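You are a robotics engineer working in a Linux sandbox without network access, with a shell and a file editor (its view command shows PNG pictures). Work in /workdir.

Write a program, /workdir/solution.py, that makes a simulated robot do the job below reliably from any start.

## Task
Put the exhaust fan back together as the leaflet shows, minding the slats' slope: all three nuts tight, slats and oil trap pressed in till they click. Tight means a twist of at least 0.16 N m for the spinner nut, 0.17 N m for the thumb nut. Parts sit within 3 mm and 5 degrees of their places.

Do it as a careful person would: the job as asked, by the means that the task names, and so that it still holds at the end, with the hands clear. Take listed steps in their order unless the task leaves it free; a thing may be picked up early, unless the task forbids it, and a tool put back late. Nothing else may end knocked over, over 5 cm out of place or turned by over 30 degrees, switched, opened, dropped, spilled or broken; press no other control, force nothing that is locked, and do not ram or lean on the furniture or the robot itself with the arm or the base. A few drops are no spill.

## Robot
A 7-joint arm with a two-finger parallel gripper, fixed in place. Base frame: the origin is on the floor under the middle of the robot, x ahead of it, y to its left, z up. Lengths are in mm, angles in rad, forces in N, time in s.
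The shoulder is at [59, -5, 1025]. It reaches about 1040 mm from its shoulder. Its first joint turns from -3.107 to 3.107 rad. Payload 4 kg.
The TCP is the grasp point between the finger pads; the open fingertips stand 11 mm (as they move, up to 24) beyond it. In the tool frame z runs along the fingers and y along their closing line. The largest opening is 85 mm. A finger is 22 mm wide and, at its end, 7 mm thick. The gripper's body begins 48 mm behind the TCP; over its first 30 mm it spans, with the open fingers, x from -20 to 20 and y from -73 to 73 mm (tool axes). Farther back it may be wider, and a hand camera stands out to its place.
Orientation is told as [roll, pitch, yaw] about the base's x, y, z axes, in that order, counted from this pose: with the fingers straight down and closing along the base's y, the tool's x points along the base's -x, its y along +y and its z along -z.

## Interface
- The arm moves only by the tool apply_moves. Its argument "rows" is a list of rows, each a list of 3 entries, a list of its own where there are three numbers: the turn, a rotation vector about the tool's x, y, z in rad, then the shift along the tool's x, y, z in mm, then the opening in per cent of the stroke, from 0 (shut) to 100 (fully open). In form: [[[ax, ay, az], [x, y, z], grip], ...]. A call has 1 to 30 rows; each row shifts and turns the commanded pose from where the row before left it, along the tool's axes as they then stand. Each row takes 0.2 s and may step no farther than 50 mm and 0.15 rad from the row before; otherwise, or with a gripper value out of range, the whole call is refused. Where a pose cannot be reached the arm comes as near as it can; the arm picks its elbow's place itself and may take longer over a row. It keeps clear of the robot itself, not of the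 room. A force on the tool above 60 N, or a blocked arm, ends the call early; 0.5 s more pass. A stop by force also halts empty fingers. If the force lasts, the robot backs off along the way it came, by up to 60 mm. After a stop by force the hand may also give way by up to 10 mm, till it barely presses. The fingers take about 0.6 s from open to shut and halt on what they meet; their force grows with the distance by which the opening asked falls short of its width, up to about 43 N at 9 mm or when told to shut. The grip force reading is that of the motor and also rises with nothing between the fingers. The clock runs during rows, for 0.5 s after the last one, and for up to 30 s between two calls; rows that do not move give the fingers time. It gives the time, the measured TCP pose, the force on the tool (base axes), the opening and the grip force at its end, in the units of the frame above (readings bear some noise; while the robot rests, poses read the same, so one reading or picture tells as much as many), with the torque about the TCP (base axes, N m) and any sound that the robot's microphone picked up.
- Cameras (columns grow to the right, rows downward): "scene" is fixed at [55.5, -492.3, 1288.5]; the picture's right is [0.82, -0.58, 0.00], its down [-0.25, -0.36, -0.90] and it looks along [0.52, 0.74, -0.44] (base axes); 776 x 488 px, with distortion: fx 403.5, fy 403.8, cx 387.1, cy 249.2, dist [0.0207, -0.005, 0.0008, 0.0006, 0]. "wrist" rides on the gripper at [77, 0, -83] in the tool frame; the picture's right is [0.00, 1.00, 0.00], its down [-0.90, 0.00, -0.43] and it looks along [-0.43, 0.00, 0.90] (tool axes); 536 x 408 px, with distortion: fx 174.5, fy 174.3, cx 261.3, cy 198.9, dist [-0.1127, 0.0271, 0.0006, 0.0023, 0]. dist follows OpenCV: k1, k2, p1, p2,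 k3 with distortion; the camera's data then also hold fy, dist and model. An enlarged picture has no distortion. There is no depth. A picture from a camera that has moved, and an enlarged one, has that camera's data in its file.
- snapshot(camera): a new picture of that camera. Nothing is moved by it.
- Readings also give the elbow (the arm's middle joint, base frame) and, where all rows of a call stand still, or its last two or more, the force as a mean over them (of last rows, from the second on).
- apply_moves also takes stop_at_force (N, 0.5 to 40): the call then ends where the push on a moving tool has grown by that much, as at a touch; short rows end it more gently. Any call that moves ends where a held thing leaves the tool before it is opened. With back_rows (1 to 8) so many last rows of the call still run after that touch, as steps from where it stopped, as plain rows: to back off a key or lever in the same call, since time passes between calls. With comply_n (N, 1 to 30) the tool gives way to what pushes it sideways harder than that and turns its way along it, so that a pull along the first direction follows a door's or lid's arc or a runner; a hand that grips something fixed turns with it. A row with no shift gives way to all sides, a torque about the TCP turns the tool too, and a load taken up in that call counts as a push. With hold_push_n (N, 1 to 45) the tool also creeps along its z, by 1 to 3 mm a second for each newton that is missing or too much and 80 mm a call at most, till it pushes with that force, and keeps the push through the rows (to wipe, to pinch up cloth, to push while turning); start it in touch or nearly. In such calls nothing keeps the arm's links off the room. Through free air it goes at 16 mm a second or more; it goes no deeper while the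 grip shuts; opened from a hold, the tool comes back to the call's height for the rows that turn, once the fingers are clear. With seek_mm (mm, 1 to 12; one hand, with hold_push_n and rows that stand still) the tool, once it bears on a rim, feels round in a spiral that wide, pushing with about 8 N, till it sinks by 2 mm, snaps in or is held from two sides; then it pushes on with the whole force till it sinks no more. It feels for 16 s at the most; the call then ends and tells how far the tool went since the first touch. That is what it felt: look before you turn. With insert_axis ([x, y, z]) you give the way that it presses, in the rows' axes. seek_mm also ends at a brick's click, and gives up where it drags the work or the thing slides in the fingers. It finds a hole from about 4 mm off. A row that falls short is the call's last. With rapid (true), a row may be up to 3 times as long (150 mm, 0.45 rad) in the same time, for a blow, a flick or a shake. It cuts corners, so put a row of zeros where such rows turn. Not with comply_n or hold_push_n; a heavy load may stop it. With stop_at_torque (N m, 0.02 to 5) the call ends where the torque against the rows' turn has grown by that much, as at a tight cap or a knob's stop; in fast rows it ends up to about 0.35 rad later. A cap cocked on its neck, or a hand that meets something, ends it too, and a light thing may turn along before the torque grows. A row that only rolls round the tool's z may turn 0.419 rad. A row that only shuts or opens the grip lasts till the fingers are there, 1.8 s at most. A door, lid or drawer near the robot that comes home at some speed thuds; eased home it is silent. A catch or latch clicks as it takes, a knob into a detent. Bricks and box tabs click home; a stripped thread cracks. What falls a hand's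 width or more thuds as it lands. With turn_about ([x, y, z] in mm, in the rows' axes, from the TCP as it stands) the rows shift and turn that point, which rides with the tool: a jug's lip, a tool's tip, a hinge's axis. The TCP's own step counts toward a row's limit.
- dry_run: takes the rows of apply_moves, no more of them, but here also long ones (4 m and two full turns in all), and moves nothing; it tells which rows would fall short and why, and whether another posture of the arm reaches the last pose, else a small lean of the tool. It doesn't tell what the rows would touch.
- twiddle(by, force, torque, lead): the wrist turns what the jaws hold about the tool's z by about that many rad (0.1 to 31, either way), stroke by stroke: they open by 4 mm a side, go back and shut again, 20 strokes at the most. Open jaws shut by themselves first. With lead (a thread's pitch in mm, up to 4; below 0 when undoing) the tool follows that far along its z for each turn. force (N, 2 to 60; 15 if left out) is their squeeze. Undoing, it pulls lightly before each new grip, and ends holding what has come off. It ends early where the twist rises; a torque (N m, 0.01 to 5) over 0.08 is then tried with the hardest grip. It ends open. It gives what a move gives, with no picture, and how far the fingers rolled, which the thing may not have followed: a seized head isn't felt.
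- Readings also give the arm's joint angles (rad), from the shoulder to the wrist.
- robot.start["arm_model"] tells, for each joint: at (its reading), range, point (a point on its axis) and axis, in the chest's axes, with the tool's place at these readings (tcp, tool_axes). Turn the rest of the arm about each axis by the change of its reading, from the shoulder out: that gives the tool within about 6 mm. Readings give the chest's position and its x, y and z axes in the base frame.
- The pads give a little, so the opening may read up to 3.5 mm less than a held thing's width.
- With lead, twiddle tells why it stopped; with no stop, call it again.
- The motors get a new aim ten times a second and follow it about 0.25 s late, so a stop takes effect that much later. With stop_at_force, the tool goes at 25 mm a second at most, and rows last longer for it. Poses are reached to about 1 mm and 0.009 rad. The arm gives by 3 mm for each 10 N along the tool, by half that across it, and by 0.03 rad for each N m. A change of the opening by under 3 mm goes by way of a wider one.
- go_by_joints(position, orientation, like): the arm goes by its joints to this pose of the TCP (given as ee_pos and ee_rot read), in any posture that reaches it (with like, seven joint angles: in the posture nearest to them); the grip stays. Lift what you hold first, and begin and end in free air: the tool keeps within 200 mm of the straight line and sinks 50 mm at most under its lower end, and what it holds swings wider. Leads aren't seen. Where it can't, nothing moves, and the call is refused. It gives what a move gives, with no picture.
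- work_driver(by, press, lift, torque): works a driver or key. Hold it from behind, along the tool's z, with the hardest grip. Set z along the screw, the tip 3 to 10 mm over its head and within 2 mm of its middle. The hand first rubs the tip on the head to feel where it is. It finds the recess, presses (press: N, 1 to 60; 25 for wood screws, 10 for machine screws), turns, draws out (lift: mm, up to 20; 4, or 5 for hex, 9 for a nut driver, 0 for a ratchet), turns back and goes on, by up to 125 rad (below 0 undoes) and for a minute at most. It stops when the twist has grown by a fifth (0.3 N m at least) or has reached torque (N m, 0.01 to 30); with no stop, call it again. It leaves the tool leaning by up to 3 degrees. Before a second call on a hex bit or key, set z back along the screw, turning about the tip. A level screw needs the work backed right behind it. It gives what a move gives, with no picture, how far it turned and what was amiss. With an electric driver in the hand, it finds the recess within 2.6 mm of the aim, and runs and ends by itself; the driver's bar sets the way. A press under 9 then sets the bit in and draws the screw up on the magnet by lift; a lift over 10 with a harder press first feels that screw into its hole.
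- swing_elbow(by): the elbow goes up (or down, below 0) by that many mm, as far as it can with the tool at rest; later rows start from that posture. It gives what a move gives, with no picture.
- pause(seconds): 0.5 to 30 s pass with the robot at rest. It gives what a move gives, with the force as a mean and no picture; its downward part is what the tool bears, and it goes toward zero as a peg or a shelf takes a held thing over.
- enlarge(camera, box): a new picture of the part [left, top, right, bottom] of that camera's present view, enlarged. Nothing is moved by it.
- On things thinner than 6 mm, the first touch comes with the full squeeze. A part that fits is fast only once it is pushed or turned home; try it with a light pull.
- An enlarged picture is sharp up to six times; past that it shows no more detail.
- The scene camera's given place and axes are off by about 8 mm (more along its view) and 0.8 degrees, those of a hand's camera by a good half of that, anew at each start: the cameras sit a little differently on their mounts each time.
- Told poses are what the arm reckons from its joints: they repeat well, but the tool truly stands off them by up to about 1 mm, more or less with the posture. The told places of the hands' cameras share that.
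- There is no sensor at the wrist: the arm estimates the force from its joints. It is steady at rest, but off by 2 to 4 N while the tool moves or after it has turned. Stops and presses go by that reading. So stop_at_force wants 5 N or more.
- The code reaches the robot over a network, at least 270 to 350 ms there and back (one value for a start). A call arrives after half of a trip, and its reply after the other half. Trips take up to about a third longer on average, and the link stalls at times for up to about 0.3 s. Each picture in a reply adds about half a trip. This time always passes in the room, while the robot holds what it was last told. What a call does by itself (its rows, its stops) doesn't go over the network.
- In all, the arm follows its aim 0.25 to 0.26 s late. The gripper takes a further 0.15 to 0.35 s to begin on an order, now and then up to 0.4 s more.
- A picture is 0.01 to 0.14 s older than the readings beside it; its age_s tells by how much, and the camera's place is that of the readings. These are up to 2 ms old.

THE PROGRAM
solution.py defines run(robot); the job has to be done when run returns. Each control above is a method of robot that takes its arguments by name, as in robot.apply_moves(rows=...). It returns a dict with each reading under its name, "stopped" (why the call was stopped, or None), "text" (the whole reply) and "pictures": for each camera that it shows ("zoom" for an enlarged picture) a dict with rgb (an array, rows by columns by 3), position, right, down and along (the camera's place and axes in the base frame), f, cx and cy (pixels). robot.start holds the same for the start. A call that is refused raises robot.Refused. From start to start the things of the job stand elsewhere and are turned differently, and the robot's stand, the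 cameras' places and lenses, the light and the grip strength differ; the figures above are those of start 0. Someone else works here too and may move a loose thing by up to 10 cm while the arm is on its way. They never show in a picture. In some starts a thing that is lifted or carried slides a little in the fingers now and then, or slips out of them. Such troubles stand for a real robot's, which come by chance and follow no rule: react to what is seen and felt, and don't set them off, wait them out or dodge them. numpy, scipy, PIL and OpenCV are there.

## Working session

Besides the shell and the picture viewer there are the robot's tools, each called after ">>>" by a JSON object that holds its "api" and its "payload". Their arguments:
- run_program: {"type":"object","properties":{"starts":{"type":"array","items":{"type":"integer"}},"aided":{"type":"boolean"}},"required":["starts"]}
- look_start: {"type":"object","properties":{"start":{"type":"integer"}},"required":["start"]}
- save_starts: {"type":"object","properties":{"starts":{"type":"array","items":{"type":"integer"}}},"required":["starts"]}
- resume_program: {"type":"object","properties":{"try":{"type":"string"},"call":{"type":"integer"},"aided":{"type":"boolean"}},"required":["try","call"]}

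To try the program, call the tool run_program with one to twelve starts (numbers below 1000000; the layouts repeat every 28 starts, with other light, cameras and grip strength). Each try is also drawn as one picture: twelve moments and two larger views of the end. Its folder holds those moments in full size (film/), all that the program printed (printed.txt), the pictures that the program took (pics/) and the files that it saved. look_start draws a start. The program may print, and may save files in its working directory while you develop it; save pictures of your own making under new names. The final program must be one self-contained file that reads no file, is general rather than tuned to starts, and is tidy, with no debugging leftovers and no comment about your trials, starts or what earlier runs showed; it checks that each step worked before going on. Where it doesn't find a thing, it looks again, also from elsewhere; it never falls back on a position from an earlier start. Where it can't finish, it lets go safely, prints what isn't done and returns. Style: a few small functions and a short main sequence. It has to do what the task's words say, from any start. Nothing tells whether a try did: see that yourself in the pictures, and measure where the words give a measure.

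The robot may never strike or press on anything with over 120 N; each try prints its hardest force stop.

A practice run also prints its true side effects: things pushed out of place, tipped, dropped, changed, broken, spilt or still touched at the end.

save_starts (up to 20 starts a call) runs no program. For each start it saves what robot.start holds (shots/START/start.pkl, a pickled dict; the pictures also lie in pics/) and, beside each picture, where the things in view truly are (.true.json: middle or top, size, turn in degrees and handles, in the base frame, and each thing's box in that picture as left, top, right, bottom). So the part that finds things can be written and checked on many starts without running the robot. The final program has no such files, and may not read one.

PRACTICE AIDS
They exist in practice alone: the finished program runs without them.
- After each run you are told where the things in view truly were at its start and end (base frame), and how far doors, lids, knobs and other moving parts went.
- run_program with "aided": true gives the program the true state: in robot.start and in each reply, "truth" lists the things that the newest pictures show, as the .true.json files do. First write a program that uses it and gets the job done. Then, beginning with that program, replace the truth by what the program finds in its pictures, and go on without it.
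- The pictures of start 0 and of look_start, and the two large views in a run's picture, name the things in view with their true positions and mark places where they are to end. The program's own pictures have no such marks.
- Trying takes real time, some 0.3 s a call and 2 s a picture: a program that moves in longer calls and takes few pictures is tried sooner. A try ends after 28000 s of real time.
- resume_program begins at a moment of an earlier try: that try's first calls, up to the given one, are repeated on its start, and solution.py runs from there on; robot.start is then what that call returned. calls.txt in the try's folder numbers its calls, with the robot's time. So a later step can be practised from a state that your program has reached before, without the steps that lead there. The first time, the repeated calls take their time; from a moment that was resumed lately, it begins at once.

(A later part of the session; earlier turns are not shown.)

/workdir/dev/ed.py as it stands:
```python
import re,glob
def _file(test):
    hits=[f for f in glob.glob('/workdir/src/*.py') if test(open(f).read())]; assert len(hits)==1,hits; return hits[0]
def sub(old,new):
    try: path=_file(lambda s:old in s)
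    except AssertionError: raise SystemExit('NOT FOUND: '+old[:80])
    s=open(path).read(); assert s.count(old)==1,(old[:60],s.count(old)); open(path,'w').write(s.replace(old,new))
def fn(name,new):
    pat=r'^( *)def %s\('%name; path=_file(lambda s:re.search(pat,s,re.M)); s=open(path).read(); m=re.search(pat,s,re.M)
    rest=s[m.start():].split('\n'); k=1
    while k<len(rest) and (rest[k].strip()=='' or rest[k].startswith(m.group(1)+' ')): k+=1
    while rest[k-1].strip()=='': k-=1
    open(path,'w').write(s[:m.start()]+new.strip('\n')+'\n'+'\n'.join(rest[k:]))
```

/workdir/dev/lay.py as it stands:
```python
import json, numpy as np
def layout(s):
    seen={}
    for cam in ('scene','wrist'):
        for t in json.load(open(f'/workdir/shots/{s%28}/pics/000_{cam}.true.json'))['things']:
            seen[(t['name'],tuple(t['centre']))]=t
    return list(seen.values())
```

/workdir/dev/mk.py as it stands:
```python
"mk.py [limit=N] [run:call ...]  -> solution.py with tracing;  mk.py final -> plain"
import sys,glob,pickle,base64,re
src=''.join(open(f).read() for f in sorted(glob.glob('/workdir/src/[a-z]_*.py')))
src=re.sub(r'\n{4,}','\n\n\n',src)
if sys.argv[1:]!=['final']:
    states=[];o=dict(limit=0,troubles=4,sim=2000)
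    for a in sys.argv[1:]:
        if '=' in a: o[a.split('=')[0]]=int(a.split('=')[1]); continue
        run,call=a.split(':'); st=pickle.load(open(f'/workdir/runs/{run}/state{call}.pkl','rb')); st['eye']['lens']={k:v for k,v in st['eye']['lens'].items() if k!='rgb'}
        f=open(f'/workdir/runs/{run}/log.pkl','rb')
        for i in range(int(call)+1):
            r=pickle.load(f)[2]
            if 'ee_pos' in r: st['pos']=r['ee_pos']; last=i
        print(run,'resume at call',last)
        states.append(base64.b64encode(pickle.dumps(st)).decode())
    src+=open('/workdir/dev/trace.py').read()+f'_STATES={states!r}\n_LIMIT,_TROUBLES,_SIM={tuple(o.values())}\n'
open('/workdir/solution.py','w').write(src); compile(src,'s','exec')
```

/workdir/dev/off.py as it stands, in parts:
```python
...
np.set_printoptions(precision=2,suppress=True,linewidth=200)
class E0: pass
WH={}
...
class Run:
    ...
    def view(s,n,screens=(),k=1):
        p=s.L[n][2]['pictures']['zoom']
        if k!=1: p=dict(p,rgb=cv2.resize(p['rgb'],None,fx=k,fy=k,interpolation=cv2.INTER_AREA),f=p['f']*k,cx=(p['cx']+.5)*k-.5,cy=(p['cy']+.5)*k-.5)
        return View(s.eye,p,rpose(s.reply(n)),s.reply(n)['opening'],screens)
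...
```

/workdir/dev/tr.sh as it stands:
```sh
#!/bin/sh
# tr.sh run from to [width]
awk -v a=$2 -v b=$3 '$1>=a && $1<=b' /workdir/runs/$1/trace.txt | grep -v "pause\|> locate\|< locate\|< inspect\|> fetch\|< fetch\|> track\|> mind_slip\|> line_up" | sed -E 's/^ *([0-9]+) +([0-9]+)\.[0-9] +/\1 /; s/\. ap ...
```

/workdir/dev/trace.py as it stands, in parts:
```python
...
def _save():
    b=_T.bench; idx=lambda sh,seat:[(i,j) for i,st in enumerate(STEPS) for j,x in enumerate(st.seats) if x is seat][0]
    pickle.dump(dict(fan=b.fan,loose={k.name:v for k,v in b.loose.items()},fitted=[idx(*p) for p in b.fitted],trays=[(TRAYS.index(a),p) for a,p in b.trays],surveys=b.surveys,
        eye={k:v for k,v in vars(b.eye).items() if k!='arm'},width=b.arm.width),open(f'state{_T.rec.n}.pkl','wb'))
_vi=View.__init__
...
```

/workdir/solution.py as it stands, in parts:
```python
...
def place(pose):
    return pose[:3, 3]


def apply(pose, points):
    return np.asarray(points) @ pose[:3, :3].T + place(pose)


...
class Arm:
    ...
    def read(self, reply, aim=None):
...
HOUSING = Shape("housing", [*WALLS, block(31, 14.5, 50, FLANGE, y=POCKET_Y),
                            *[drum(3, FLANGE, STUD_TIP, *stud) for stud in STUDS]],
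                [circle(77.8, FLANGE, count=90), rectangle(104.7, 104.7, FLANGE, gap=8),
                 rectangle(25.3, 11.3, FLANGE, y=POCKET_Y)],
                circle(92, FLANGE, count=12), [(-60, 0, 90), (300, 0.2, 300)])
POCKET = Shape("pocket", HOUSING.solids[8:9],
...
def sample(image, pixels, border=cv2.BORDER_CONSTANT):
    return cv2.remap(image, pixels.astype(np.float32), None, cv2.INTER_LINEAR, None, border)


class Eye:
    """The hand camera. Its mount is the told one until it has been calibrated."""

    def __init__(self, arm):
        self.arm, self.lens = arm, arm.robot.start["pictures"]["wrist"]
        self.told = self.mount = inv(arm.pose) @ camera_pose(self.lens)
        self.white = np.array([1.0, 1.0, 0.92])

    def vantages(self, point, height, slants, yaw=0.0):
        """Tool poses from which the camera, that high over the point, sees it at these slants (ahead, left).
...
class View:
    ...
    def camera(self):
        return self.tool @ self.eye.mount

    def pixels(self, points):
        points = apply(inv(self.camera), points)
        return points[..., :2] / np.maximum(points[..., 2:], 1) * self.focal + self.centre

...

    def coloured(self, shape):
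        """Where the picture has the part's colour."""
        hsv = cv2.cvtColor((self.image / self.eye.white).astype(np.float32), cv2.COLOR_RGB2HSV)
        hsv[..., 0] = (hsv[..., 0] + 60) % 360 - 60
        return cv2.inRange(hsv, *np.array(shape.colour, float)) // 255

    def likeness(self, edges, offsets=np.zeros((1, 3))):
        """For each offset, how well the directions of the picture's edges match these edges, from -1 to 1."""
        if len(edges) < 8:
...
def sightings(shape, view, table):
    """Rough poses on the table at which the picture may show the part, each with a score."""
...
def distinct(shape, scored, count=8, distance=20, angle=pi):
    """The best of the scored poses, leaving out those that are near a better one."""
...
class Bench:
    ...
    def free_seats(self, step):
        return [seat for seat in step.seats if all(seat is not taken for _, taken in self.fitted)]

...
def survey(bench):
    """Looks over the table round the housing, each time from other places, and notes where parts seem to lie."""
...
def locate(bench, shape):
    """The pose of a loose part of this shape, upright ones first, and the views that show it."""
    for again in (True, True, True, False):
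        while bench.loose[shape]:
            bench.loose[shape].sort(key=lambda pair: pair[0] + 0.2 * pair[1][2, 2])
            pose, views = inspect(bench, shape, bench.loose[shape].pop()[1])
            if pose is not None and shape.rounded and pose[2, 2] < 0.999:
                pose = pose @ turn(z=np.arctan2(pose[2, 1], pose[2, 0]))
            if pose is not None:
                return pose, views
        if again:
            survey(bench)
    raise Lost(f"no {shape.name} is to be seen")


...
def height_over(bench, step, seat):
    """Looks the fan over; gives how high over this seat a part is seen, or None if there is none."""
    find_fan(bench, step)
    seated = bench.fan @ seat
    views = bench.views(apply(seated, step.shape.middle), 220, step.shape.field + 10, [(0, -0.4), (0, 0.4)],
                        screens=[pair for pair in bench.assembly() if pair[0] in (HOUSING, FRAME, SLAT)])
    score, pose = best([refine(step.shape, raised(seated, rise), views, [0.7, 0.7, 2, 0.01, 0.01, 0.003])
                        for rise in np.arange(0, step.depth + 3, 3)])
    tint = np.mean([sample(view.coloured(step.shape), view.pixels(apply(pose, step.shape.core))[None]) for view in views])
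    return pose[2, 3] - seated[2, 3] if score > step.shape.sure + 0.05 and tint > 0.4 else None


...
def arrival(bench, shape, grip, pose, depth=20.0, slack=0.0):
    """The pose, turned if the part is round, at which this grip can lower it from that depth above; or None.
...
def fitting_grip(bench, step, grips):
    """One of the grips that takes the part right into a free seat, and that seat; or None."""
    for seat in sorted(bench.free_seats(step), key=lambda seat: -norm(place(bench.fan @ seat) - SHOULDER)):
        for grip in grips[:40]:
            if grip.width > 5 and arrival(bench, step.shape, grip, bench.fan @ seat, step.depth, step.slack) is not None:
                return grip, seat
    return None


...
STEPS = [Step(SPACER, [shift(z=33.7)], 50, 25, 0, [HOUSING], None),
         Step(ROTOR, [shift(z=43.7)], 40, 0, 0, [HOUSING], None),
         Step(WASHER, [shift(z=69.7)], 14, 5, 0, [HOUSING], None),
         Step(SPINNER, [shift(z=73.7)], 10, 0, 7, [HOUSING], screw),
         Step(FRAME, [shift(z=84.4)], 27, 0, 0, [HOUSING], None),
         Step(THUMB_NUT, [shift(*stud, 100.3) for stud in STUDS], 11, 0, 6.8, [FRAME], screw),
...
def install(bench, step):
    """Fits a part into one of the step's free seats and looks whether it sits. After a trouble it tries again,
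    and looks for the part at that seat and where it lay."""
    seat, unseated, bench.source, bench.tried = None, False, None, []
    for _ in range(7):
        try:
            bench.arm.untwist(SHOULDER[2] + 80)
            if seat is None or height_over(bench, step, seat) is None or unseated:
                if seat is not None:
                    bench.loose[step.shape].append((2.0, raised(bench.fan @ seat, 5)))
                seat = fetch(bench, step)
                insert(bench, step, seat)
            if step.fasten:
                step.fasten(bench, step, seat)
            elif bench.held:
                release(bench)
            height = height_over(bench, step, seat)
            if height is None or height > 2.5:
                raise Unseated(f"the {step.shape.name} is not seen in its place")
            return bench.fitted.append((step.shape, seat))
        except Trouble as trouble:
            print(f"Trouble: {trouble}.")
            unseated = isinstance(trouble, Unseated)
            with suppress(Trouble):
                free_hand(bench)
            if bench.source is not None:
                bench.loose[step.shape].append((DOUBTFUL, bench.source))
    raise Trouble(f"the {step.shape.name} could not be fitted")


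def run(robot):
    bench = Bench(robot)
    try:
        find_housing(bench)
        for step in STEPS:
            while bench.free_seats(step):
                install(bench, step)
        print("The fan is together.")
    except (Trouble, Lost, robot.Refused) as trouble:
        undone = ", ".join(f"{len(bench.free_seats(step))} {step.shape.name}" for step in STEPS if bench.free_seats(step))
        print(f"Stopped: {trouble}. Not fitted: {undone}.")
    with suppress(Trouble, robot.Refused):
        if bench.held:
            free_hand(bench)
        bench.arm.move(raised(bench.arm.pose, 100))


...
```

```bash
cd /workdir && grep -n '!!' runs/029_start{56,58}/trace.txt runs/025_start16/trace.txt | cut -c1-120; sh dev/tr.sh 029_start56 98 135 160 | grep -v "~ washer .v13[3-9]"; grep -h 'housing\|795.0' runs/029_start65/trace.txt | grep truth | sed -E 's/ +/ /g' | cut -c1-60 | awk '{print $1,$4,$5,$7}' | uniq -f1 | tr '\n' ';'
```

```text
runs/029_start56/trace.txt:179: 107  244.2     !! pick the fingers don't get down round the washer
runs/029_start56/trace.txt:201: 118  269.0     !! pick the fingers don't get down round the washer
runs/029_start58/trace.txt:188: 113  253.3     !! line_up the arm was held up: stopped in row 5: the held thing left the
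runs/029_start58/trace.txt:575: 344  815.9     !! pick the fingers missed the thumb nut
runs/025_start16/trace.txt:182: 110  253.0     !! pick the fingers missed the washer
98 ~ rotor [v96 v98] 0.77 [-0.04 -0.44 -0.73] [ 0.1 -0.02 0. ] 15
98 < height_over -0.73 
98 truth [([666.0 169.0 795.0] -98.0 0) ([683.0 167.0 797.0] -68.0 0) ([651.0 -100.0 745.0] -90.0 0)]
98 > install washer
98 > inspect washer <482.62 522.17 752.22 y-100.0 l48.7>
99 . 15 [513.4 405.3 930.9] F [0.33 0.4 -2.19] Tz -0.05 op 49.0 
101 . 9 [358.8 527.5 930.7] F [0.28 0.6 -0.94] Tz 0.01 op 49.0 
102 < identify [[0.86 <479.04 521.51 748.37 y61.9 l19.3>]] 
102 truth [([480.0 523.0 750.0] 142.0 19)]
102 < route 0 [Grip(w26 lean0.30) <0.00 0.00 69.70 y0.0 l0.0>] spare 12.0 cpu0
102 > pick washer <479.04 521.51 748.37 y175.0 l19.3> Grip(w26 lean0.30)
103 . 17 [488.4 521.0 813.2] F [0.68 0.48 -0.83] Tz 0.1 op 37.7 
104 ~ washer [v104] 0.86 [ 0.26 0.54 -0.09] [-0. -0. 0.03]
104 ~ washer [v100 v102 v104] 0.74 [ 0.04 0.08 -0.09] [-0. 0. 0.]
105 . 9 {_force: 20} [486.8 520.7 785.6] F [-0.59 -0.28 1.42] Tz -0.05 op 38.1 
106 . 18 {_force: 8} [486.9 520.6 775.1] F [-0.2 -0.1 1.2] Tz 0.11 op 38.1 ["stop 12: FORCE
107 . 3 [486.8 520.6 776.6] F [0.19 -0.99 -0.31] Tz 0.12 op 38.1 
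107 !! pick the fingers dont get down round the washer
107 > free_hand 
107 > release 
108 . 3 [486.8 520.5 776.6] F [-0.42 -1.02 -0.59] Tz 0.12 op 45.9 
109 . 7 [488.1 520.4 816.0] F [-0.01 0.83 -0.64] Tz -0.09 op 45.9 
109 > inspect washer <479.04 521.51 748.37 y175.0 l19.3>
110 . 15 [511.6 403.6 927.1] F [0.23 1.04 -1.39] Tz -0.04 op 45.9 
112 . 9 [358.1 527.8 927.1] F [0.35 1.78 -0.91] Tz -0.07 op 45.9 
113 < identify [[0.85 <479.25 522.01 747.24 y-38.4 l17.9>]] 
113 truth [([480.0 523.0 750.0] 142.0 19)]
113 < route 0 [Grip(w26 lean0.30) <0.00 0.00 69.70 y0.0 l0.0>] spare 12.0 cpu0
113 > pick washer <479.25 522.01 747.24 y174.1 l17.9> Grip(w26 lean0.30)
114 . 17 [486.8 520.5 812.4] F [0.31 0.56 -0.27] Tz 0.04 op 38.1 
115 ~ washer [v115] 0.86 [-0.05 0.07 1.19] [-0. -0. 0.04]
115 ~ washer [v111 v113 v115] 0.75 [-0.23 0.11 0.85] [-0. 0. 0.]
116 . 9 {_force: 20} [486.7 521.2 785.7] F [0.02 1.27 1.04] Tz 0.02 op 37.7 
117 . 18 {_force: 8} [486.0 521.8 774.9] F [-0.7 -0.7 0.7] Tz -0.05 op 38.1 ["stop 12: FORCE
118 . 3 [487.2 521.6 776.0] F [-1.54 0.39 0.01] Tz -0.05 op 38.1 
118 !! pick the fingers dont get down round the washer
118 > free_hand 
118 > release 
119 . 3 [486.7 520.9 776.0] F [-1.52 0.45 -0.59] Tz -0.01 op 45.9 
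120 . 6 [487.8 520.3 816.1] F [-0.06 -0.16 -0.65] Tz -0.15 op 45.9 
120 > inspect washer <479.25 522.01 747.24 y174.1 l17.9>
121 . 15 [510.5 403.4 925.9] F [-1.0 1.04 -0.93] Tz -0.14 op 45.9 
123 . 9 [357.9 527.3 926.0] F [-0.11 -0.15 -0.96] Tz -0.08 op 45.9 
124 < identify [[0.84 <479.44 521.59 747.99 y-1.6 l18.9>]] 
124 truth [([480.0 523.0 750.0] 142.0 19)]
124 < route 0 [Grip(w26 lean0.90) <0.00 0.00 69.70 y0.0 l0.0>] spare 12.0 cpu0
124 > pick washer <479.44 521.59 747.99 y173.8 l18.9> Grip(w26 lean0.90)
125 . 18 [453.8 524.3 808.8] F [-0.82 0.42 -3.44] Tz -0.02 op 38.1 
126 ~ washer [v126] 0.80 [-0.15 0.63 0.38] [-0. 0. 0.05]
126 ~ washer [v122 v124 v126] 0.71 [-0.09 0.47 -0.53] [ 0. -0. -0.]
127 . 9 {_force: 20} [468.9 523.4 784.2] F [0.06 0.32 1.07] Tz 0.03 op 38.1 
128 . 18 {_force: 8} [479.4 523.0 769.1] F [-3.37 0.49 3.97] Tz -0.02 op 38.1 
129 . 3 [477.8 522.4 769.3] F [0.34 -0.08 0.52] Tz -0.04 op 38.1 
130 . 3 [477.7 523.1 770.2] F [-1.39 0.33 1.39] Tz -0.09 op 25.2 
131 ~ washer [v131] 0.50 [-0.17 -0.77 -0. ] [-0. 0.01 -0. ]
132 . 6 [477.8 523.2 799.9] F [0.14 0.15 -1.36] Tz -0.09 op 25.2 
132 > insert washer <0.00 0.00 69.70 y0.0 l0.0>
133 . 24 [678.6 159.6 858.7] F [1.37 2.89 -2.03] Tz -0.13 op 25.2 
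135 ~ housing [v135] 0.97 [ 0.17 -0.02 -0.02] [ 0. -0. 0.07]
58 [([611.0, 210.0, -91.0,;152 [([610.0, 210.0, -92.0,;207 [([609.0, 208.0, -84.0,;338 [([610.0, 208.0, -84.0,;416 [([609.0, 208.0, -84.0,;
```

```bash
cd /workdir && sh dev/tr.sh 029_start65 152 200 110 | grep -v "~"; cat dev/tight.py | head -30
```

```text
152 . 5 [624.7 209.6 855.7] F [-1.37 -0.11 1.69] Tz -0.06 op 29.9 
152 < line_up <624.89 209.57 842.51 y13.4 l5.7> 
152 truth [([610.0 210.0 795.0] -92.0 0) ([625.0 209.0 848.0] -56.0 1)]
153 . 10 {_force: 10} [624.9 209.6 851.3] F [-0.71 -1.77 8.43] Tz 0.22 op 29.6 
154 . 5 {push_n: 8 eek_mm: 3} [624.1 209.0 851.2] F [0.35 -1.8 7.91] Tz -0.16 op 29.6 [the tool went since the
154 > start_thread 
155 . 18 [624.7 210.5 851.2] F [-1.4 2.6 -4.6] Tz -0.22 op 30.7 
156 . 30 [625.8 205.8 850.7] F [2.3 -0.5 -5.0] Tz -0.02 op 30.4 
157 . 4 [625.0 205.6 850.5] F [1.0 -2.0 -4.6] Tz 0.13 op 29.9 
157 > release 0
158 . 3 [625.1 205.7 850.5] F [0.89 2.66 -2.97] Tz 0.12 op 42.1 
159 . 3 [625.1 205.7 850.5] F [0.76 2.49 -2.93] Tz 0.17 op 42.1 
160 . 17 [625.7 209.6 841.2] F [0.15 -0.77 -2.77] Tz 0.02 op 43.2 
161 . 3 [624.3 210.8 841.1] F [0.49 -1.93 -3.37] Tz -0.05 op 43.2 
162 . 3 [625.0 209.7 841.2] F [-0.59 -2.3 -2.87] Tz -0.08 op 43.2 
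163 . 11 [624.9 209.9 840.6] F [-0.8 2.0 -3.1] Tz 0.14 op 43.2 
164 . 3 [624.4 207.9 840.5] F [-1.6 0.16 -2.69] Tz 0.22 op 30.7 
165 . 18 [625.0 208.2 839.7] F [-3.8 -3.0 -2.5] Tz 0.18 op 29.9 
166 . 3 [625.0 208.3 839.7] F [-1.48 0.72 -2.33] Tz 0.18 op 43.2 
167 . 19 [625.3 209.5 840.9] F [0.0 2.1 -4.3] Tz 0.12 op 43.2 
168 . 3 [624.8 208.1 840.8] F [-0.52 -0.43 -4.01] Tz 0.08 op 30.7 
169 . 18 [624.8 208.0 839.4] F [-2.8 -2.1 -2.1] Tz 0.11 op 30.7 
170 . 3 [624.9 208.0 839.5] F [0.15 0.92 -2.01] Tz 0.04 op 43.7 
171 . 19 [625.4 209.8 840.4] F [-1.2 1.5 -5.2] Tz 0.04 op 43.7 
172 . 3 [625.0 208.4 841.0] F [-1.57 -0.22 -4.27] Tz 0.03 op 31.2 
173 . 18 [625.0 208.3 839.7] F [-4.3 -3.1 -1.1] Tz 0.19 op 31.2 
174 . 3 [625.0 208.3 839.7] F [-1.85 0.21 -1.72] Tz 0.15 op 43.2 
175 . 19 [625.0 209.7 840.3] F [-0.6 2.8 -2.3] Tz 0.05 op 43.2 
176 . 3 [624.3 208.5 840.7] F [-2.13 1.35 -1.76] Tz 0.09 op 31.7 
177 . 18 [624.6 208.0 839.8] F [-3.8 -1.7 -2.6] Tz 0.26 op 31.7 
178 . 3 [624.6 208.0 839.8] F [-0.72 2.25 -2.74] Tz 0.12 op 42.9 
179 . 19 [625.2 210.0 840.2] F [1.0 2.2 -2.0] Tz 0.08 op 42.9 
180 . 3 [625.0 208.4 840.7] F [-0.13 0.19 -1.09] Tz 0.16 op 32.0 
181 . 18 [624.9 208.4 839.6] F [-1.4 -1.4 -2.2] Tz 0.06 op 32.0 
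182 . 3 [624.8 208.4 839.6] F [0.84 1.93 -2.67] Tz 0.04 op 42.9 
183 . 19 [624.9 209.5 840.3] F [-0.9 2.1 -3.6] Tz 0.0 op 42.9 
184 . 3 [624.4 208.5 840.6] F [-2.21 0.78 -3.09] Tz 0.06 op 32.0 
185 . 18 [624.5 208.7 839.6] F [-3.9 -4.7 -3.0] Tz 0.0 op 32.0 
186 . 3 [624.4 208.8 839.6] F [0.18 -0.89 -3.33] Tz 0.16 op 42.9 
187 . 19 [624.9 209.8 839.9] F [-2.1 3.5 -3.4] Tz -0.03 op 42.9 
188 . 3 [624.5 209.2 841.3] F [-3.03 2.27 -1.22] Tz 0.09 op 31.7 
189 . 18 [624.7 208.5 840.4] F [-0.5 -0.9 -2.5] Tz 0.02 op 31.7 
190 . 3 [624.6 210.0 840.0] F [-0.05 0.23 -2.42] Tz 0.12 op 43.7 
191 . 19 [624.7 209.9 840.5] F [-0.9 1.1 -5.1] Tz 0.15 op 43.7 
192 . 3 [624.5 209.2 840.8] F [-1.57 0.07 -4.83] Tz 0.17 op 30.7 
193 . 18 [623.8 210.3 841.3] F [-1.6 -2.1 -2.0] Tz 0.24 op 29.6 
194 . 3 [624.8 210.3 840.3] F [-0.03 -0.07 -2.75] Tz 0.09 op 43.2 
195 . 12 [625.3 209.8 839.9] F [0.0 1.7 -1.9] Tz -0.06 op 43.2 
196 . 3 [624.2 210.4 840.4] F [-1.08 1.92 -1.99] Tz 0.06 op 31.7 
197 . 4 [624.5 210.6 840.3] F [-1.5 3.58 -1.33] Tz 0.57 op 31.7 
197 < tighten True 
197 > release 
198 . 3 [625.1 209.8 840.6] F [-1.0 2.67 -0.83] Tz 0.11 op 39.5 
199 . 6 [624.7 209.3 880.4] F [1.05 2.11 -2.38] Tz -0.09 op 39.5 
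199 > height_over spinner nut <0.00 0.00 73.70 y0.0 l0.0>
199 > find_fan spinner nut
200 . 8 [583.8 116.7 974.2] F [0.83 1.8 -1.01] Tz -0.03 op 39.5 
"one line a screw"
exec(open('/workdir/dev/off.py').read())
for run in sys.argv[1:]:
    R=Run(run); T=open(f'/workdir/runs/{run}/trace.txt').read().split('\n')
    for i,l in enumerate(T):
        if '> start_thread' not in l: continue
        a=int(l.split()[0]); b=next((int(x.split()[0]) for x in T[i:] if '> height_over' in x),None)
        if b is None: continue
        H=lambda ns:next(t for n in ns for t in R.truth(n,'housing') if R.L[n][0]=='enlarge')
        h0,h1=H(range(a,0,-1)),H(range(b,b+9))
        tests=[int(x.split()[0]) for x in T[i:] if '< tighten' in x and int(x.split()[0])<=b]
        st=[n for n in range(a+5,b) if len(R.L[n][1].get('rows',[]))>5 and R.L[n][1]['rows'][0][2]*.85<R.reply(n-1)['opening']-1]
        print(run[9:],a,'strokes',len(st),f"lean {np.arccos(-rpose(R.reply(st[0]))[2,2]):.1f} rows {len(R.L[st[0]][1]['rows'])}",'drift',np.array(R.reply(st[-1]-1)['ee_pos'])-R.reply(st[1]-1)['ee_pos'],'housing',np.array(h1['centre'])[:2]-h0['centre'][:2],h1['yaw']-h0['yaw'],'stops',[n for n in range(a,b) if R.L[n][2]['stopped']],f"{R.reply(b)['t']-R.reply(a)['t']:.0f}s",'tests',len(tests))
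        if '-s' in os.environ.get('V',''): print('     ',*[f"{R.reply(n-1)['opening']}>{R.reply(n)['opening']}/{R.reply(n)['finger_force']:.0f}" for n in st])
        for n in tests[-1:]:
            k=n
            while R.L[k][0]=='pause' or R.L[k][1]['rows'][0][2]>0: k-=1
            e=k
            while R.L[k][1]['rows'][0][2]==0: k-=1
            v=[R.L[j][2] for j in range(k+1,e+1)]
            print('     T',*[f"{100*r['torque'][2]:.0f}" for r in v],'|',*[f"{100*R.L[j][2]['torque'][2]:.0f}" for j in range(e+1,n+1)],'op',*[f"{r['opening']-min(q['opening'] for q in v):.1f}"for r in v])
```

```bash
cd /workdir && sh dev/tr.sh 029_start58 106 130 150 | grep -v "~"; sh dev/tr.sh 029_start58 335 358 150;  sh dev/tr.sh 025_start16 104 123 150
```

```text
107 . 9 {_force: 20} [449.8 370.8 776.6] F [0.23 -0.42 1.1] Tz 0.04 op 38.1 
108 . 18 {_force: 8} [449.9 370.9 762.1] F [-0.4 0.1 1.0] Tz 0.14 op 38.1 ["stop 14: FORCE
109 . 3 [449.9 370.8 763.7] F [-0.06 0.26 0.45] Tz -0.1 op 38.1 
110 . 3 [449.9 370.7 763.7] F [-0.06 0.16 0.89] Tz -0.11 op 23.9 
112 . 6 [449.4 370.8 793.5] F [0.18 0.15 -0.15] Tz -0.11 op 23.9 
112 > insert washer <0.00 0.00 69.70 y0.0 l0.0>
113 . 18 [451.4 371.9 880.6] F [-1.1 0.8 3.1] Tz -0.14 op 0.0 [stop 5: the held thing left the tool
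113 !! line_up the arm was held up: stop 5: the held thing left the tool
113 > free_hand 
113 > release 
114 . 3 [450.2 370.3 875.3] F [-0.68 0.55 0.77] Tz 0.0 op 12.1 
115 . 6 [448.8 368.8 910.6] F [-0.04 -0.36 0.34] Tz -0.2 op 12.1 
115 > height_over washer <0.00 0.00 69.70 y0.0 l0.0>
115 > find_fan washer
116 . 11 [591.9 159.6 967.6] F [0.27 1.47 -0.63] Tz -0.05 op 12.1 
118 . 7 [531.8 296.7 968.0] F [-1.69 0.95 0.2] Tz -0.01 op 12.1 
120 . 4 [524.2 313.0 935.4] F [0.03 1.36 0.01] Tz -0.11 op 12.1 
122 . 9 [599.1 143.2 935.9] F [-0.79 0.49 0.73] Tz 0.0 op 12.1 
123 truth [([645.0 254.0 795.0] 91.0 0) ([475.0 351.0 742.0] -107.0 180)]
123 > inspect washer <630.78 253.53 814.64 y90.5 l0.0>
124 . 4 [602.0 138.2 991.1] F [-0.81 0.58 -0.09] Tz -0.06 op 12.1 
126 . 9 [521.5 318.0 991.2] F [0.17 0.92 -0.11] Tz -0.14 op 12.1 
127 < identify [] 
127 truth [([475.0 351.0 742.0] -107.0 180)]
127 > inspect washer <449.78 370.81 739.87 y6.3 l0.0>
128 . 6 [460.8 251.1 916.8] F [-0.19 0.81 0.54] Tz -0.02 op 12.1 
130 . 9 [326.2 395.1 916.0] F [-0.3 0.38 -0.58] Tz 0.03 op 12.1 
335 ~ thumb nut [v333 v335] 0.67 [-0.25 -0.73 0.08] [ 0. 0.1 -0. ] 5
335 < height_over 0.08 
335 truth [([644.0 255.0 795.0] 90.0 0) ([536.0 345.0 848.0] -99.0 0) ([454.0 303.0 747.0] 94.0 0)]
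335 < install None cpu4
335 > install thumb nut
335 > inspect thumb nut <453.20 302.91 739.99 y9.6 l0.0>
336 . 6 [451.9 184.1 921.1] F [-0.41 -0.1 -0.8] Tz 0.18 op 32.9 
338 . 9 [332.4 340.3 921.3] F [-0.32 -1.17 -1.23] Tz 0.23 op 32.9 
339 < identify [[0.83 <453.44 302.89 739.97 y-0.6 l0.0>]] 
339 truth [([536.0 345.0 848.0] -99.0 0) ([454.0 303.0 747.0] 94.0 0)]
339 < route 0 [Grip(w24 lean0.00) <-91.00 94.00 100.30 y0.0 l0.0>] spare 12.0 cpu1
339 > pick thumb nut <453.44 302.89 739.97 y-0.6 l0.0> Grip(w24 lean0.00)
340 . 23 [453.1 302.5 806.5] F [1.41 -2.88 0.41] Tz 0.57 op 36.9 
341 ~ thumb nut [v341] 0.70 [-0.04 0.38 -0.32] [-0. -0. -0.01]
341 ~ thumb nut [v337 v339 v341] 0.76 [-0.09 0.22 -0. ] [-0. -0. -0.]
342 . 9 {_force: 20} [454.0 303.1 779.1] F [0.37 -0.4 -1.65] Tz 0.06 op 36.9 
343 . 8 {_force: 15} [453.9 303.5 767.0] F [-0.21 -0.43 0.35] Tz -0.12 op 36.9 
344 . 3 [453.9 303.5 767.1] F [-0.29 -0.51 0.23] Tz -0.15 op 0.0 
344 !! pick the fingers missed the thumb nut
344 > free_hand 
344 > release 
345 . 3 [453.9 303.5 767.1] F [-0.33 -0.46 0.0] Tz -0.15 op 8.1 
346 . 7 [454.3 303.1 806.9] F [-1.56 1.03 0.05] Tz -0.33 op 8.1 
346 > inspect thumb nut <453.44 302.89 739.97 y-0.6 l0.0>
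347 . 21 [453.2 184.6 921.4] F [-2.91 2.9 -0.15] Tz -0.52 op 8.1 
349 . 9 [331.8 340.4 921.4] F [-2.77 2.62 -0.49] Tz -0.51 op 8.1 
350 < identify [[0.75 <461.87 218.64 739.13 y-1.6 l0.0>]] 
350 truth [([536.0 345.0 848.0] -99.0 0) ([462.0 219.0 747.0] 98.0 0)]
350 < route 0 [Grip(w24 lean0.00) <-91.00 94.00 100.30 y0.0 l0.0>] spare 12.0 cpu1
350 > pick thumb nut <461.87 218.64 739.97 y-1.6 l0.0> Grip(w24 lean0.00)
351 . 25 [461.7 217.8 807.5] F [-0.5 -0.09 0.26] Tz 0.01 op 36.9 
352 ~ thumb nut [v352] 0.71 [-0.15 0.56 -0.6 ] [-0. -0. -0.01]
352 ~ thumb nut [v348 v350 v352] 0.72 [-0.3 0.58 -0. ] [-0. -0. -0.]
353 . 9 {_force: 20} [461.7 219.5 778.9] F [0.32 0.3 1.08] Tz 0.0 op 36.9 
354 . 8 {_force: 15} [462.0 219.5 766.6] F [0.42 0.5 0.79] Tz 0.06 op 36.9 
355 . 3 [462.0 219.5 766.7] F [0.47 0.47 0.7] Tz 0.08 op 24.8 
356 ~ thumb nut [v356] 0.62 [0.07 0.75 0. ] [ 0. 0.01 -0. ]
357 . 6 [462.7 220.2 796.2] F [0.38 0.54 -1.05] Tz -0.07 op 24.8 
357 > insert thumb nut <-91.00 94.00 100.30 y0.0 l0.0>
358 . 29 [535.4 163.8 892.5] F [-1.06 2.77 -2.08] Tz -0.44 op 24.8 
104 < identify [[0.87 <461.08 465.18 739.11 y1.4 l0.0>]] 
104 truth [([462.0 465.0 742.0] -24.0 0)]
104 < route 0 [Grip(w26 lean0.00) <0.00 0.00 69.70 y0.0 l0.0>] spare 12.0 cpu1
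104 > pick washer <461.08 465.18 740.54 y1.4 l0.0> Grip(w26 lean0.00)
105 . 15 [460.8 465.8 804.3] F [0.42 -1.87 -0.86] Tz 0.08 op 38.0 
106 ~ washer [v106] 0.83 [ 0.41 0.54 -0.83] [ 0. 0. -0.04]
106 ~ washer [v102 v104 v106] 0.56 [-0.36 0.3 -0. ] [ 0. -0. 0.]
107 . 9 {_force: 20} [461.0 465.6 776.9] F [2.15 2.11 2.83] Tz 0.17 op 38.0 
108 . 18 {_force: 8} [461.5 465.5 766.6] F [-0.3 0.2 -0.9] Tz -0.07 op 38.0 ["stop 13: FORCE
109 . 3 [460.5 465.6 767.1] F [0.27 -1.02 -2.95] Tz -0.11 op 38.0 
110 . 3 [461.5 465.1 768.4] F [1.48 -1.98 0.56] Tz -0.29 op 3.2 
110 !! pick the fingers missed the washer
110 > free_hand 
110 > release 
111 . 3 [460.2 466.1 768.3] F [0.62 -0.89 2.1] Tz -0.04 op 11.2 
112 . 7 [460.0 466.5 807.7] F [-0.63 0.88 -1.72] Tz -0.09 op 10.8 
112 > inspect washer <461.08 465.18 740.54 y1.4 l0.0>
113 . 13 [497.1 350.0 935.8] F [-0.35 1.08 -2.56] Tz -0.11 op 10.8 
115 . 9 [347.3 480.0 934.5] F [0.45 1.33 -1.49] Tz -0.05 op 10.8 
116 < identify [[0.87 <446.11 463.95 739.27 y-10.0 l0.0>]] 
116 truth [([447.0 464.0 742.0] -22.0 0)]
116 < route 0 [Grip(w26 lean0.00) <0.00 0.00 69.70 y0.0 l0.0>] spare 12.0 cpu1
116 > pick washer <446.11 463.95 740.54 y-10.0 l0.0> Grip(w26 lean0.00)
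117 . 15 [446.4 463.7 805.2] F [0.19 1.73 -1.02] Tz -0.1 op 38.0 
118 ~ washer [v118] 0.76 [ 0.32 0.12 -0.32] [ 0. -0. 0.02]
118 ~ washer [v114 v116 v118] 0.72 [ 0.48 0.08 -0. ] [ 0. -0. 0.]
119 . 9 {_force: 20} [446.4 463.8 776.5] F [0.55 0.38 0.72] Tz 0.04 op 38.0 
120 . 18 {_force: 8} [446.8 464.1 762.8] F [-0.5 0.5 3.7] Tz 0.06 op 38.0 ["stop 13: FORCE
121 . 3 [446.6 464.2 764.0] F [-0.61 -0.2 1.08] Tz -0.03 op 38.0 
122 . 3 [446.6 464.2 764.1] F [-0.7 0.28 1.22] Tz -0.06 op 24.0 
123 ~ washer [v123] 0.58 [-0.03 -0.07 0. ] [ 0. 0.04 -0. ]
```

```bash
cd /workdir && grep -oh "heard[^]]*" runs/02[59]*/trace.txt runs/019*/trace.txt | sed -E 's/[0-9.]+/N/g' | sort | uniq -c; python3 dev/tight.py $(cd runs; ls -d 029* | grep -v 60) 2>&1 | paste - - | sed -E 's/ +/ /g; s/drift \[[^]]*\]//; s/rows [0-9]+//; s/stops \[\]//' | cut -c1-210
```

```text
    166 heard: snap'
      2 heard: snap', "stopped in row N: the force on the tool changed by as much as was asked; the commanded pose now lies on the row's line, as far along as the tool got"
      1 heard: thud', 'stopped in row N: the held thing left the tool; the commanded pose is now the measured one'
56 166 strokes 8 lean 0.0   housing [0. 1.] -1.0 stops [166] 152s tests 1	 T -12 75 | op 0.0 0.0
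56 265 strokes 25 lean 0.4   housing [0. 0.] 0.0  338s tests 1	 T 9 26 18 48 16 58 | op 0.0 0.0 0.0 0.0 0.0 0.0
56 403 strokes 8 lean 0.0   housing [0. 0.] 0.0  182s tests 1	 T -2 3 7 20 -10 -3 -19 -10 -4 19 4 14 20 35 51 37 31 22 | op 1.7 1.7 1.7 1.7 1.7 1.4 1.4 1.0 0.4 0.0 0.0 0.0 0.0 0.4 0.4 0.4 1.0 1.4
57 156 strokes 8 lean 0.0   housing [0. 0.] 0.0  143s tests 1	 T 8 14 26 70 | op 1.3 0.7 0.0 0.0
57 254 strokes 18 lean 0.5   housing [0. 0.] 0.0  311s tests 1	 T 3 17 21 4 5 -17 -20 7 27 38 44 28 35 47 64 | op 1.7 1.7 1.7 1.7 1.4 1.0 0.4 0.0 0.0 0.0 0.0 0.0 0.4 0.4 1.0
57 374 strokes 18 lean 0.4   housing [ 1. -1.] 0.0  309s tests 1	 T -33 -21 -18 -27 -25 3 27 15 8 33 44 45 19 30 | op 1.7 1.7 1.4 1.0 0.4 0.0 0.0 0.0 0.0 0.0 0.0 0.4 1.0 1.4
58 172 strokes 8 lean 0.0   housing [0. 0.] -1.0  150s tests 1	 T -3 39 17 3 -1 -2 12 42 77 | op 2.5 2.5 2.2 2.2 1.9 1.0 0.7 0.0 1.0
58 279 strokes 8 lean 0.0   housing [-1. 1.] 0.0  154s tests 1	 T 26 31 41 38 38 39 38 | op 0.0 0.0 0.0 0.0 0.3 0.9 1.2
58 362 strokes 8 lean 0.0   housing [0. 0.] 0.0  161s tests 1	 T -6 4 17 12 1 7 -2 -1 -41 -15 11 3 15 -3 20 17 7 | op 1.6 1.6 1.6 1.6 1.6 1.6 1.3 0.7 0.4 0.0 0.0 0.0 0.0 0.0 0.4 0.7 1.3
59 144 strokes 8 lean 0.0   housing [0. 0.] 0.0  168s tests 1	 T -11 11 13 10 1 0 -7 -14 -14 -23 16 33 30 | op 1.9 2.2 2.2 2.5 2.5 2.2 2.2 1.9 1.3 0.7 0.0 0.7 1.3
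59 254 strokes 8 lean 0.0   housing [0. 1.] 0.0  172s tests 1	 T -13 -5 -22 -33 -13 -6 -4 15 38 34 4 9 | op 1.3 1.3 0.7 0.0 0.0 0.0 0.0 0.0 0.0 0.4 0.7 1.3
59 334 strokes 8 lean 0.0   housing [ 1. -1.] 0.0  180s tests 1	 T 11 16 25 7 22 19 5 6 4 -16 0 -18 19 28 21 28 34 29 | op 1.3 1.3 1.3 1.6 1.6 1.6 1.6 1.6 1.3 1.3 0.7 0.0 0.0 0.0 0.0 0.4 0.7 1.3
64 165 strokes 8 lean 0.0   housing [-1. 0.] -1.0 stops [165] 164s tests 1	 T 8 41 32 41 30 23 10 12 11 -5 48 64 | op 2.3 2.3 2.6 2.6 2.6 2.3 2.3 2.0 1.0 0.7 0.0 1.0
64 273 strokes 18 lean 0.5   housing [0. 1.] 1.0  308s tests 1	 T 11 11 26 31 10 11 11 5 45 44 39 29 28 | op 1.0 0.7 0.0 0.0 0.0 0.0 0.0 0.0 0.0 0.0 0.7 1.0 1.3
64 392 strokes 16 lean 0.5   housing [-1. 0.] -1.0  282s tests 1	 T 48 40 41 53 30 11 57 | op 2.0 2.0 2.0 1.3 1.0 0.7 0.0
65 154 strokes 8 lean 0.0   housing [-1. -2.] 8.0 stops [154] 154s tests 1	 T 6 57 | op 0.0 0.0
65 251 strokes 16 lean 0.4   housing [1. 0.] 0.0  288s tests 1	 T -18 -8 -16 30 33 22 59 | op 1.3 0.8 0.6 0.0 0.0 0.0 0.0
65 354 strokes 8 lean 0.0   housing [-1. 0.] 0.0  170s tests 1	 T -27 -6 -14 -20 8 4 33 23 52 22 41 54 27 | op 1.6 1.3 0.8 0.6 0.0 0.0 0.0 0.0 0.0 0.6 0.6 0.8 1.3
68 150 strokes 8 lean 0.0   housing [-1. 0.] -1.0  160s tests 1	 T -3 23 29 20 22 9 -2 -10 28 67 | op 2.3 2.6 2.6 2.6 2.3 2.0 1.3 1.0 0.0 0.7
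68 253 strokes 18 lean 0.4   housing [1. 0.] 0.0  302s tests 1	 T 2 19 25 37 45 33 63 | op 0.7 0.0 0.0 0.0 0.0 0.0 0.0
68 367 strokes 8 lean 0.0   housing [0. 0.] 0.0  167s tests 1	 T -9 5 0 20 16 38 41 13 10 | op 0.0 0.0 0.0 0.0 0.0 0.7 0.7 1.0 1.3
69 166 strokes 8 lean 0.0   housing [-2. 1.] 0.0  144s tests 1	 T -12 61 | op 0.0 0.0
69 262 strokes 8 lean 0.0   housing [1. 0.] -1.0  172s tests 1	 T -23 -26 6 23 29 29 28 46 34 53 42 49 50 48 | op 0.8 0.4 0.0 0.0 0.0 0.0 0.0 0.0 0.0 0.0 0.4 0.4 0.8 1.2
69 343 strokes 8 lean 0.0   housing [ 0. -1.] 0.0  160s tests 1	 T 9 -8 35 25 29 34 36 59 | op 0.8 0.4 0.0 0.0 0.0 0.0 0.0 0.0
70 155 strokes 8 lean 0.0   housing [0. 0.] 0.0  164s tests 1	 T -4 27 40 38 49 35 30 19 2 20 1 61 | op 1.5 1.8 2.2 2.5 2.5 2.5 2.2 2.2 1.8 0.7 0.4 0.0
70 267 strokes 28 lean 0.4   housing [0. 0.] 0.0  360s tests 1	 T -14 -2 0 13 17 42 19 17 | op 0.0 0.0 0.0 0.0 0.0 0.0 0.8 1.1
70 419 strokes 22 lean 0.5   housing [1. 1.] 0.0  343s tests 1	 T -12 13 30 14 11 -3 7 4 8 6 16 31 45 39 18 26 | op 1.8 1.8 1.8 1.8 1.8 1.8 1.8 1.5 1.1 0.8 0.0 0.0 0.0 0.0 0.8 1.1
71 145 strokes 8 lean 0.0   housing [0. 0.] 0.0  166s tests 1	 T 15 29 41 43 35 26 7 14 15 21 18 2 -8 -8 53 37 50 | op 0.7 0.7 0.7 1.1 1.6 1.8 2.3 2.3 2.3 1.8 1.6 1.1 0.7 0.0 0.0 0.7 1.1
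71 255 strokes 16 lean 0.5   housing [ 0. -1.] -1.0  290s tests 1	 T 5 16 17 8 31 6 22 13 29 26 34 23 | op 0.5 0.0 0.0 0.0 0.0 0.0 0.0 0.0 0.0 0.5 0.7 1.2
71 366 strokes 28 lean 0.4   housing [0. 1.] 0.0  369s tests 1	 T -7 3 -6 -16 -14 -29 -15 0 20 26 14 32 32 16 17 | op 1.6 1.6 1.2 1.2 0.7 0.0 0.0 0.0 0.0 0.0 0.0 0.0 0.0 0.5 1.2
81 144 strokes 8 lean 0.0   housing [0. 1.] 0.0  157s tests 1	 T -8 -10 -27 6 44 35 45 | op 1.6 1.2 0.8 0.0 0.0 0.8 1.2
81 251 strokes 25 lean 0.4   housing [0. 0.] 0.0  345s tests 1	 T -5 26 11 13 41 38 38 24 5 | op 0.0 0.0 0.0 0.0 0.0 0.0 0.4 0.8 1.2
81 394 strokes 18 lean 0.5   housing [ 0. -1.] -1.0  315s tests 1	 T 3 26 8 20 13 13 24 34 55 43 59 | op 1.6 1.6 1.2 1.2 0.4 0.0 0.0 0.0 0.0 0.0 0.0
```

```bash
cd /workdir && cat > /tmp/e.py <<'E'
exec(open('/workdir/dev/ed.py').read())
sub("[(-60, 0, 90), (300, 0.2, 300)])","[(-60, 0, 70), (300, 0.4, 300)])")
sub('''    """The hand camera. Its mount is the told one until it has been calibrated."""''',
'''    """The hand camera. Its mount is the told one until it has been calibrated. leeway widens the colours that are
    allowed for a part."""''')
sub("        self.white = np.array([1.0, 1.0, 0.92])","        self.white, self.leeway = np.array([1.0, 1.0, 0.92]), {}")
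fn('coloured','''    def coloured(self, shape):
        """Where the picture has the part's colour."""
        leeway = self.eye.leeway.get(shape, 0) * np.array([4, 0.08, 20])
        least, most = shape.colour[0] - leeway, shape.colour[1] + leeway
        hsv = cv2.cvtColor((self.image / self.eye.white).astype(np.float32), cv2.COLOR_RGB2HSV)
        hsv[..., 0] = np.where(hsv[..., 1] < leeway[1], shape.colour[0][0], (hsv[..., 0] + 60) % 360 - 60)
        return cv2.inRange(np.minimum(hsv, 300), least, most) // 255
''')
sub('''    """The pose of a loose part of this shape, upright ones first, and the views that show it."""
    for again in (True, True, True, False):''','''    """The pose of a loose part of this shape, upright ones first, and the views that show it."""
    for leeway in (0, 1, 2, 1, None):''')
sub('''        if again:
            survey(bench)''','''        if leeway is not None:
            bench.eye.leeway[shape] = leeway
            survey(bench)''')
sub('''    seat, unseated, bench.source, bench.tried = None, False, None, []
''','''    seat, unseated, bench.source, bench.tried = None, False, None, []
    troubles = Trouble, bench.arm.robot.Refused
''')
sub('''        except Trouble as trouble:
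            print(f"Trouble''','''        except troubles as trouble:
            print(f"Trouble''')
sub('''            with suppress(Trouble):''','''            with suppress(*troubles):''')
E
python3 /tmp/e.py; sed -i 's/^class E0: pass/class E0: leeway={}/' dev/off.py; sed -i "s/if k!='arm'}/if k not in('arm','leeway')}/" dev/trace.py
cat > /tmp/t.py <<'E'
exec(open('/workdir/dev/off.py').read())
for d in ['029_start60','029_start59','025_start27','019_start17','021_start45','021_start55','025_start16','029_start56']:
    R=Run(d); R.eye.white=np.array([1,1,.92]); R.eye.mount=R.eye.told
    for n in [k for k in range(14) if R.L[k][0]=='enlarge'][:5 if '60' in d else 2 if d[-2:] in('27','17','45','55') else 1]:
        t=time.process_time(); v=R.view(n); S=distinct(HOUSING,sightings(HOUSING,v,740),3,distance=60)
        print(d,n,[(round(s,2),place(p)[:2].round().tolist()) for s,p in S],f'{time.process_time()-t:.1f}s')
E
python3 /tmp/t.py; python3 dev/mk.py final; awk 'length>120{print FILENAME": "FNR": "length}' solution.py; python3 -m pyflakes solution.py 2>&1 | head; wc -l solution.py
```

```text
029_start60 3 [(np.float64(0.95), [631.0, 151.0]), (np.float64(0.45), [533.0, -86.0]), (np.float64(0.41), [678.0, -62.0])] 1.3s
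029_start60 5 [(np.float64(0.89), [630.0, 150.0]), (np.float64(0.44), [604.0, 428.0]), (np.float64(0.36), [534.0, 424.0])] 1.5s
029_start60 7 [(np.float64(0.45), [526.0, -136.0]), (np.float64(0.37), [623.0, -135.0]), (np.float64(0.31), [668.0, -85.0])] 1.0s
029_start60 9 [(np.float64(0.33), [508.0, 455.0])] 0.9s
029_start60 12 [(np.float64(0.35), [526.0, -179.0]), (np.float64(0.35), [495.0, -344.0]), (np.float64(0.25), [560.0, -345.0])] 0.7s
029_start59 3 [(np.float64(0.84), [632.0, 54.0]), (np.float64(0.34), [538.0, -156.0]), (np.float64(0.33), [607.0, 282.0])] 0.9s
025_start27 2 [(np.float64(0.44), [702.0, 128.0]), (np.float64(0.38), [571.0, 357.0]), (np.float64(0.36), [748.0, 179.0])] 0.5s
025_start27 4 [(np.float64(0.86), [587.0, 377.0]), (np.float64(0.44), [406.0, 542.0]), (np.float64(0.33), [543.0, 421.0])] 1.0s
019_start17 2 [(np.float64(0.43), [615.0, 101.0]), (np.float64(0.37), [712.0, 192.0]), (np.float64(0.34), [546.0, 364.0])] 0.7s
019_start17 4 [(np.float64(0.34), [695.0, 224.0]), (np.float64(0.34), [650.0, 174.0])] 0.5s
021_start45 2 [(np.float64(0.42), [653.0, 129.0]), (np.float64(0.37), [696.0, 173.0]), (np.float64(0.36), [507.0, 354.0])] 0.8s
021_start45 4 [(np.float64(0.95), [527.0, 376.0])] 1.0s
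021_start55 2 [(np.float64(0.44), [717.0, 131.0]), (np.float64(0.42), [579.0, 357.0]), (np.float64(0.33), [658.0, 70.0])] 0.9s
021_start55 4 [] 0.5s
025_start16 3 [(np.float64(0.78), [684.0, 165.0]), (np.float64(0.33), [578.0, -78.0]), (np.float64(0.27), [639.0, -84.0])] 0.9s
029_start56 2 [(np.float64(0.89), [677.0, 163.0]), (np.float64(0.36), [610.0, -72.0]), (np.float64(0.34), [676.0, -77.0])] 0.8s
solution.py: 915: 122
solution.py: 952: 121
solution.py: 1294: 122
python3.13: No module named pyflakes
1299 solution.py
```

```bash
cd /workdir && cat > /tmp/e.py <<'E'
exec(open('/workdir/dev/ed.py').read())
sub('''    tint = np.mean([sample(view.coloured(step.shape), view.pixels(apply(pose, step.shape.core))[None]) for view in views])
''','''    core = apply(pose, step.shape.core)
    tint = np.mean([sample(view.coloured(step.shape), view.pixels(core)[None]) for view in views])
''')
sub('''            if grip.width > 5 and arrival(bench, step.shape, grip, bench.fan @ seat, step.depth, step.slack) is not None:
''','''            pose = arrival(bench, step.shape, grip, bench.fan @ seat, step.depth, step.slack)
            if grip.width > 5 and pose is not None:
''')
sub('''        undone = ", ".join(f"{len(bench.free_seats(step))} {step.shape.name}" for step in STEPS if bench.free_seats(step))
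''','''        undone = ", ".join(step.shape.name for step in STEPS for _ in bench.free_seats(step))
''')
E
python3 /tmp/e.py; python3 dev/mk.py final; awk 'length>120{print FILENAME": "FNR": "length}' solution.py
python3 - <<'E'
import ast,re
s=open('/workdir/solution.py').read(); t=ast.parse(s)
names=set()
for n in ast.walk(t):
    if isinstance(n,(ast.FunctionDef,ast.ClassDef)): names.add(n.name)
    if isinstance(n,ast.Name) and isinstance(n.ctx,ast.Store): names.add(n.id)
    if isinstance(n,ast.Attribute) and isinstance(n.ctx,ast.Store): names.add(n.attr)
    if isinstance(n,ast.alias): names.add(n.asname or n.name)
    if isinstance(n,ast.arg): names.add(n.arg)
print([k for k in names if len(re.findall(r'\b%s\b'%re.escape(k),s))<2])
print(sorted([(n.end_lineno-n.lineno+1,n.name) for n in ast.walk(t) if isinstance(n,ast.FunctionDef)])[-8:])
E
grep -n -B3 '^# ------' solution.py | grep -v '^--$' | head -50
```

```text
['run']
[(20, 'find_fan'), (20, 'find_housing'), (20, 'insert'), (20, 'sightings'), (22, 'screw'), (23, 'identify'), (29, 'install'), (29, 'pick')]
26-    """A part is nowhere to be found."""
27-
28-
29:# ---------------------------------------------------------------- geometry
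71-DOWN = turn(x=pi)
72-
73-
74:# ---------------------------------------------------------------- the arm
199-        self.follow([], rest=3)
200-
201-
202:# ---------------------------------------------------------------- shapes
363-FLOOR, RIM = 3.8, 11.0
364-TRAYS = [tray(130, 170), tray(130, 180)]
365-
366:# ---------------------------------------------------------------- seeing
621-    return np.mean(spreads) - 0.2 if len(spreads) > 3 else 0.0
622-
623-
624:# ---------------------------------------------------------------- choosing a grip
710-    return [grip for _, grip in sorted(rated, key=lambda pair: pair[0])]
711-
712-
713:# ---------------------------------------------------------------- finding things
917-    return pose[2, 3] - seated[2, 3] if score > step.shape.sure + 0.05 and tint > 0.4 else None
918-
919-
920:# ---------------------------------------------------------------- handling
1135-    return True
1136-
1137-
1138:# ---------------------------------------------------------------- fastening
1230-    raise Unseated(f"the {step.shape.name} doesn't click")
1231-
1232-
1233:# ---------------------------------------------------------------- the job
```

```bash
cd /workdir && echo >> src/d_parts.py && python3 dev/mk.py final && sed -n 362,368p solution.py && cp solution.py /tmp/final_a.py && grep -c 'pickle\|truth\|open(' solution.py
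```

```text
FLOOR, RIM = 3.8, 11.0
TRAYS = [tray(130, 170), tray(130, 180)]


# ---------------------------------------------------------------- seeing

0
```

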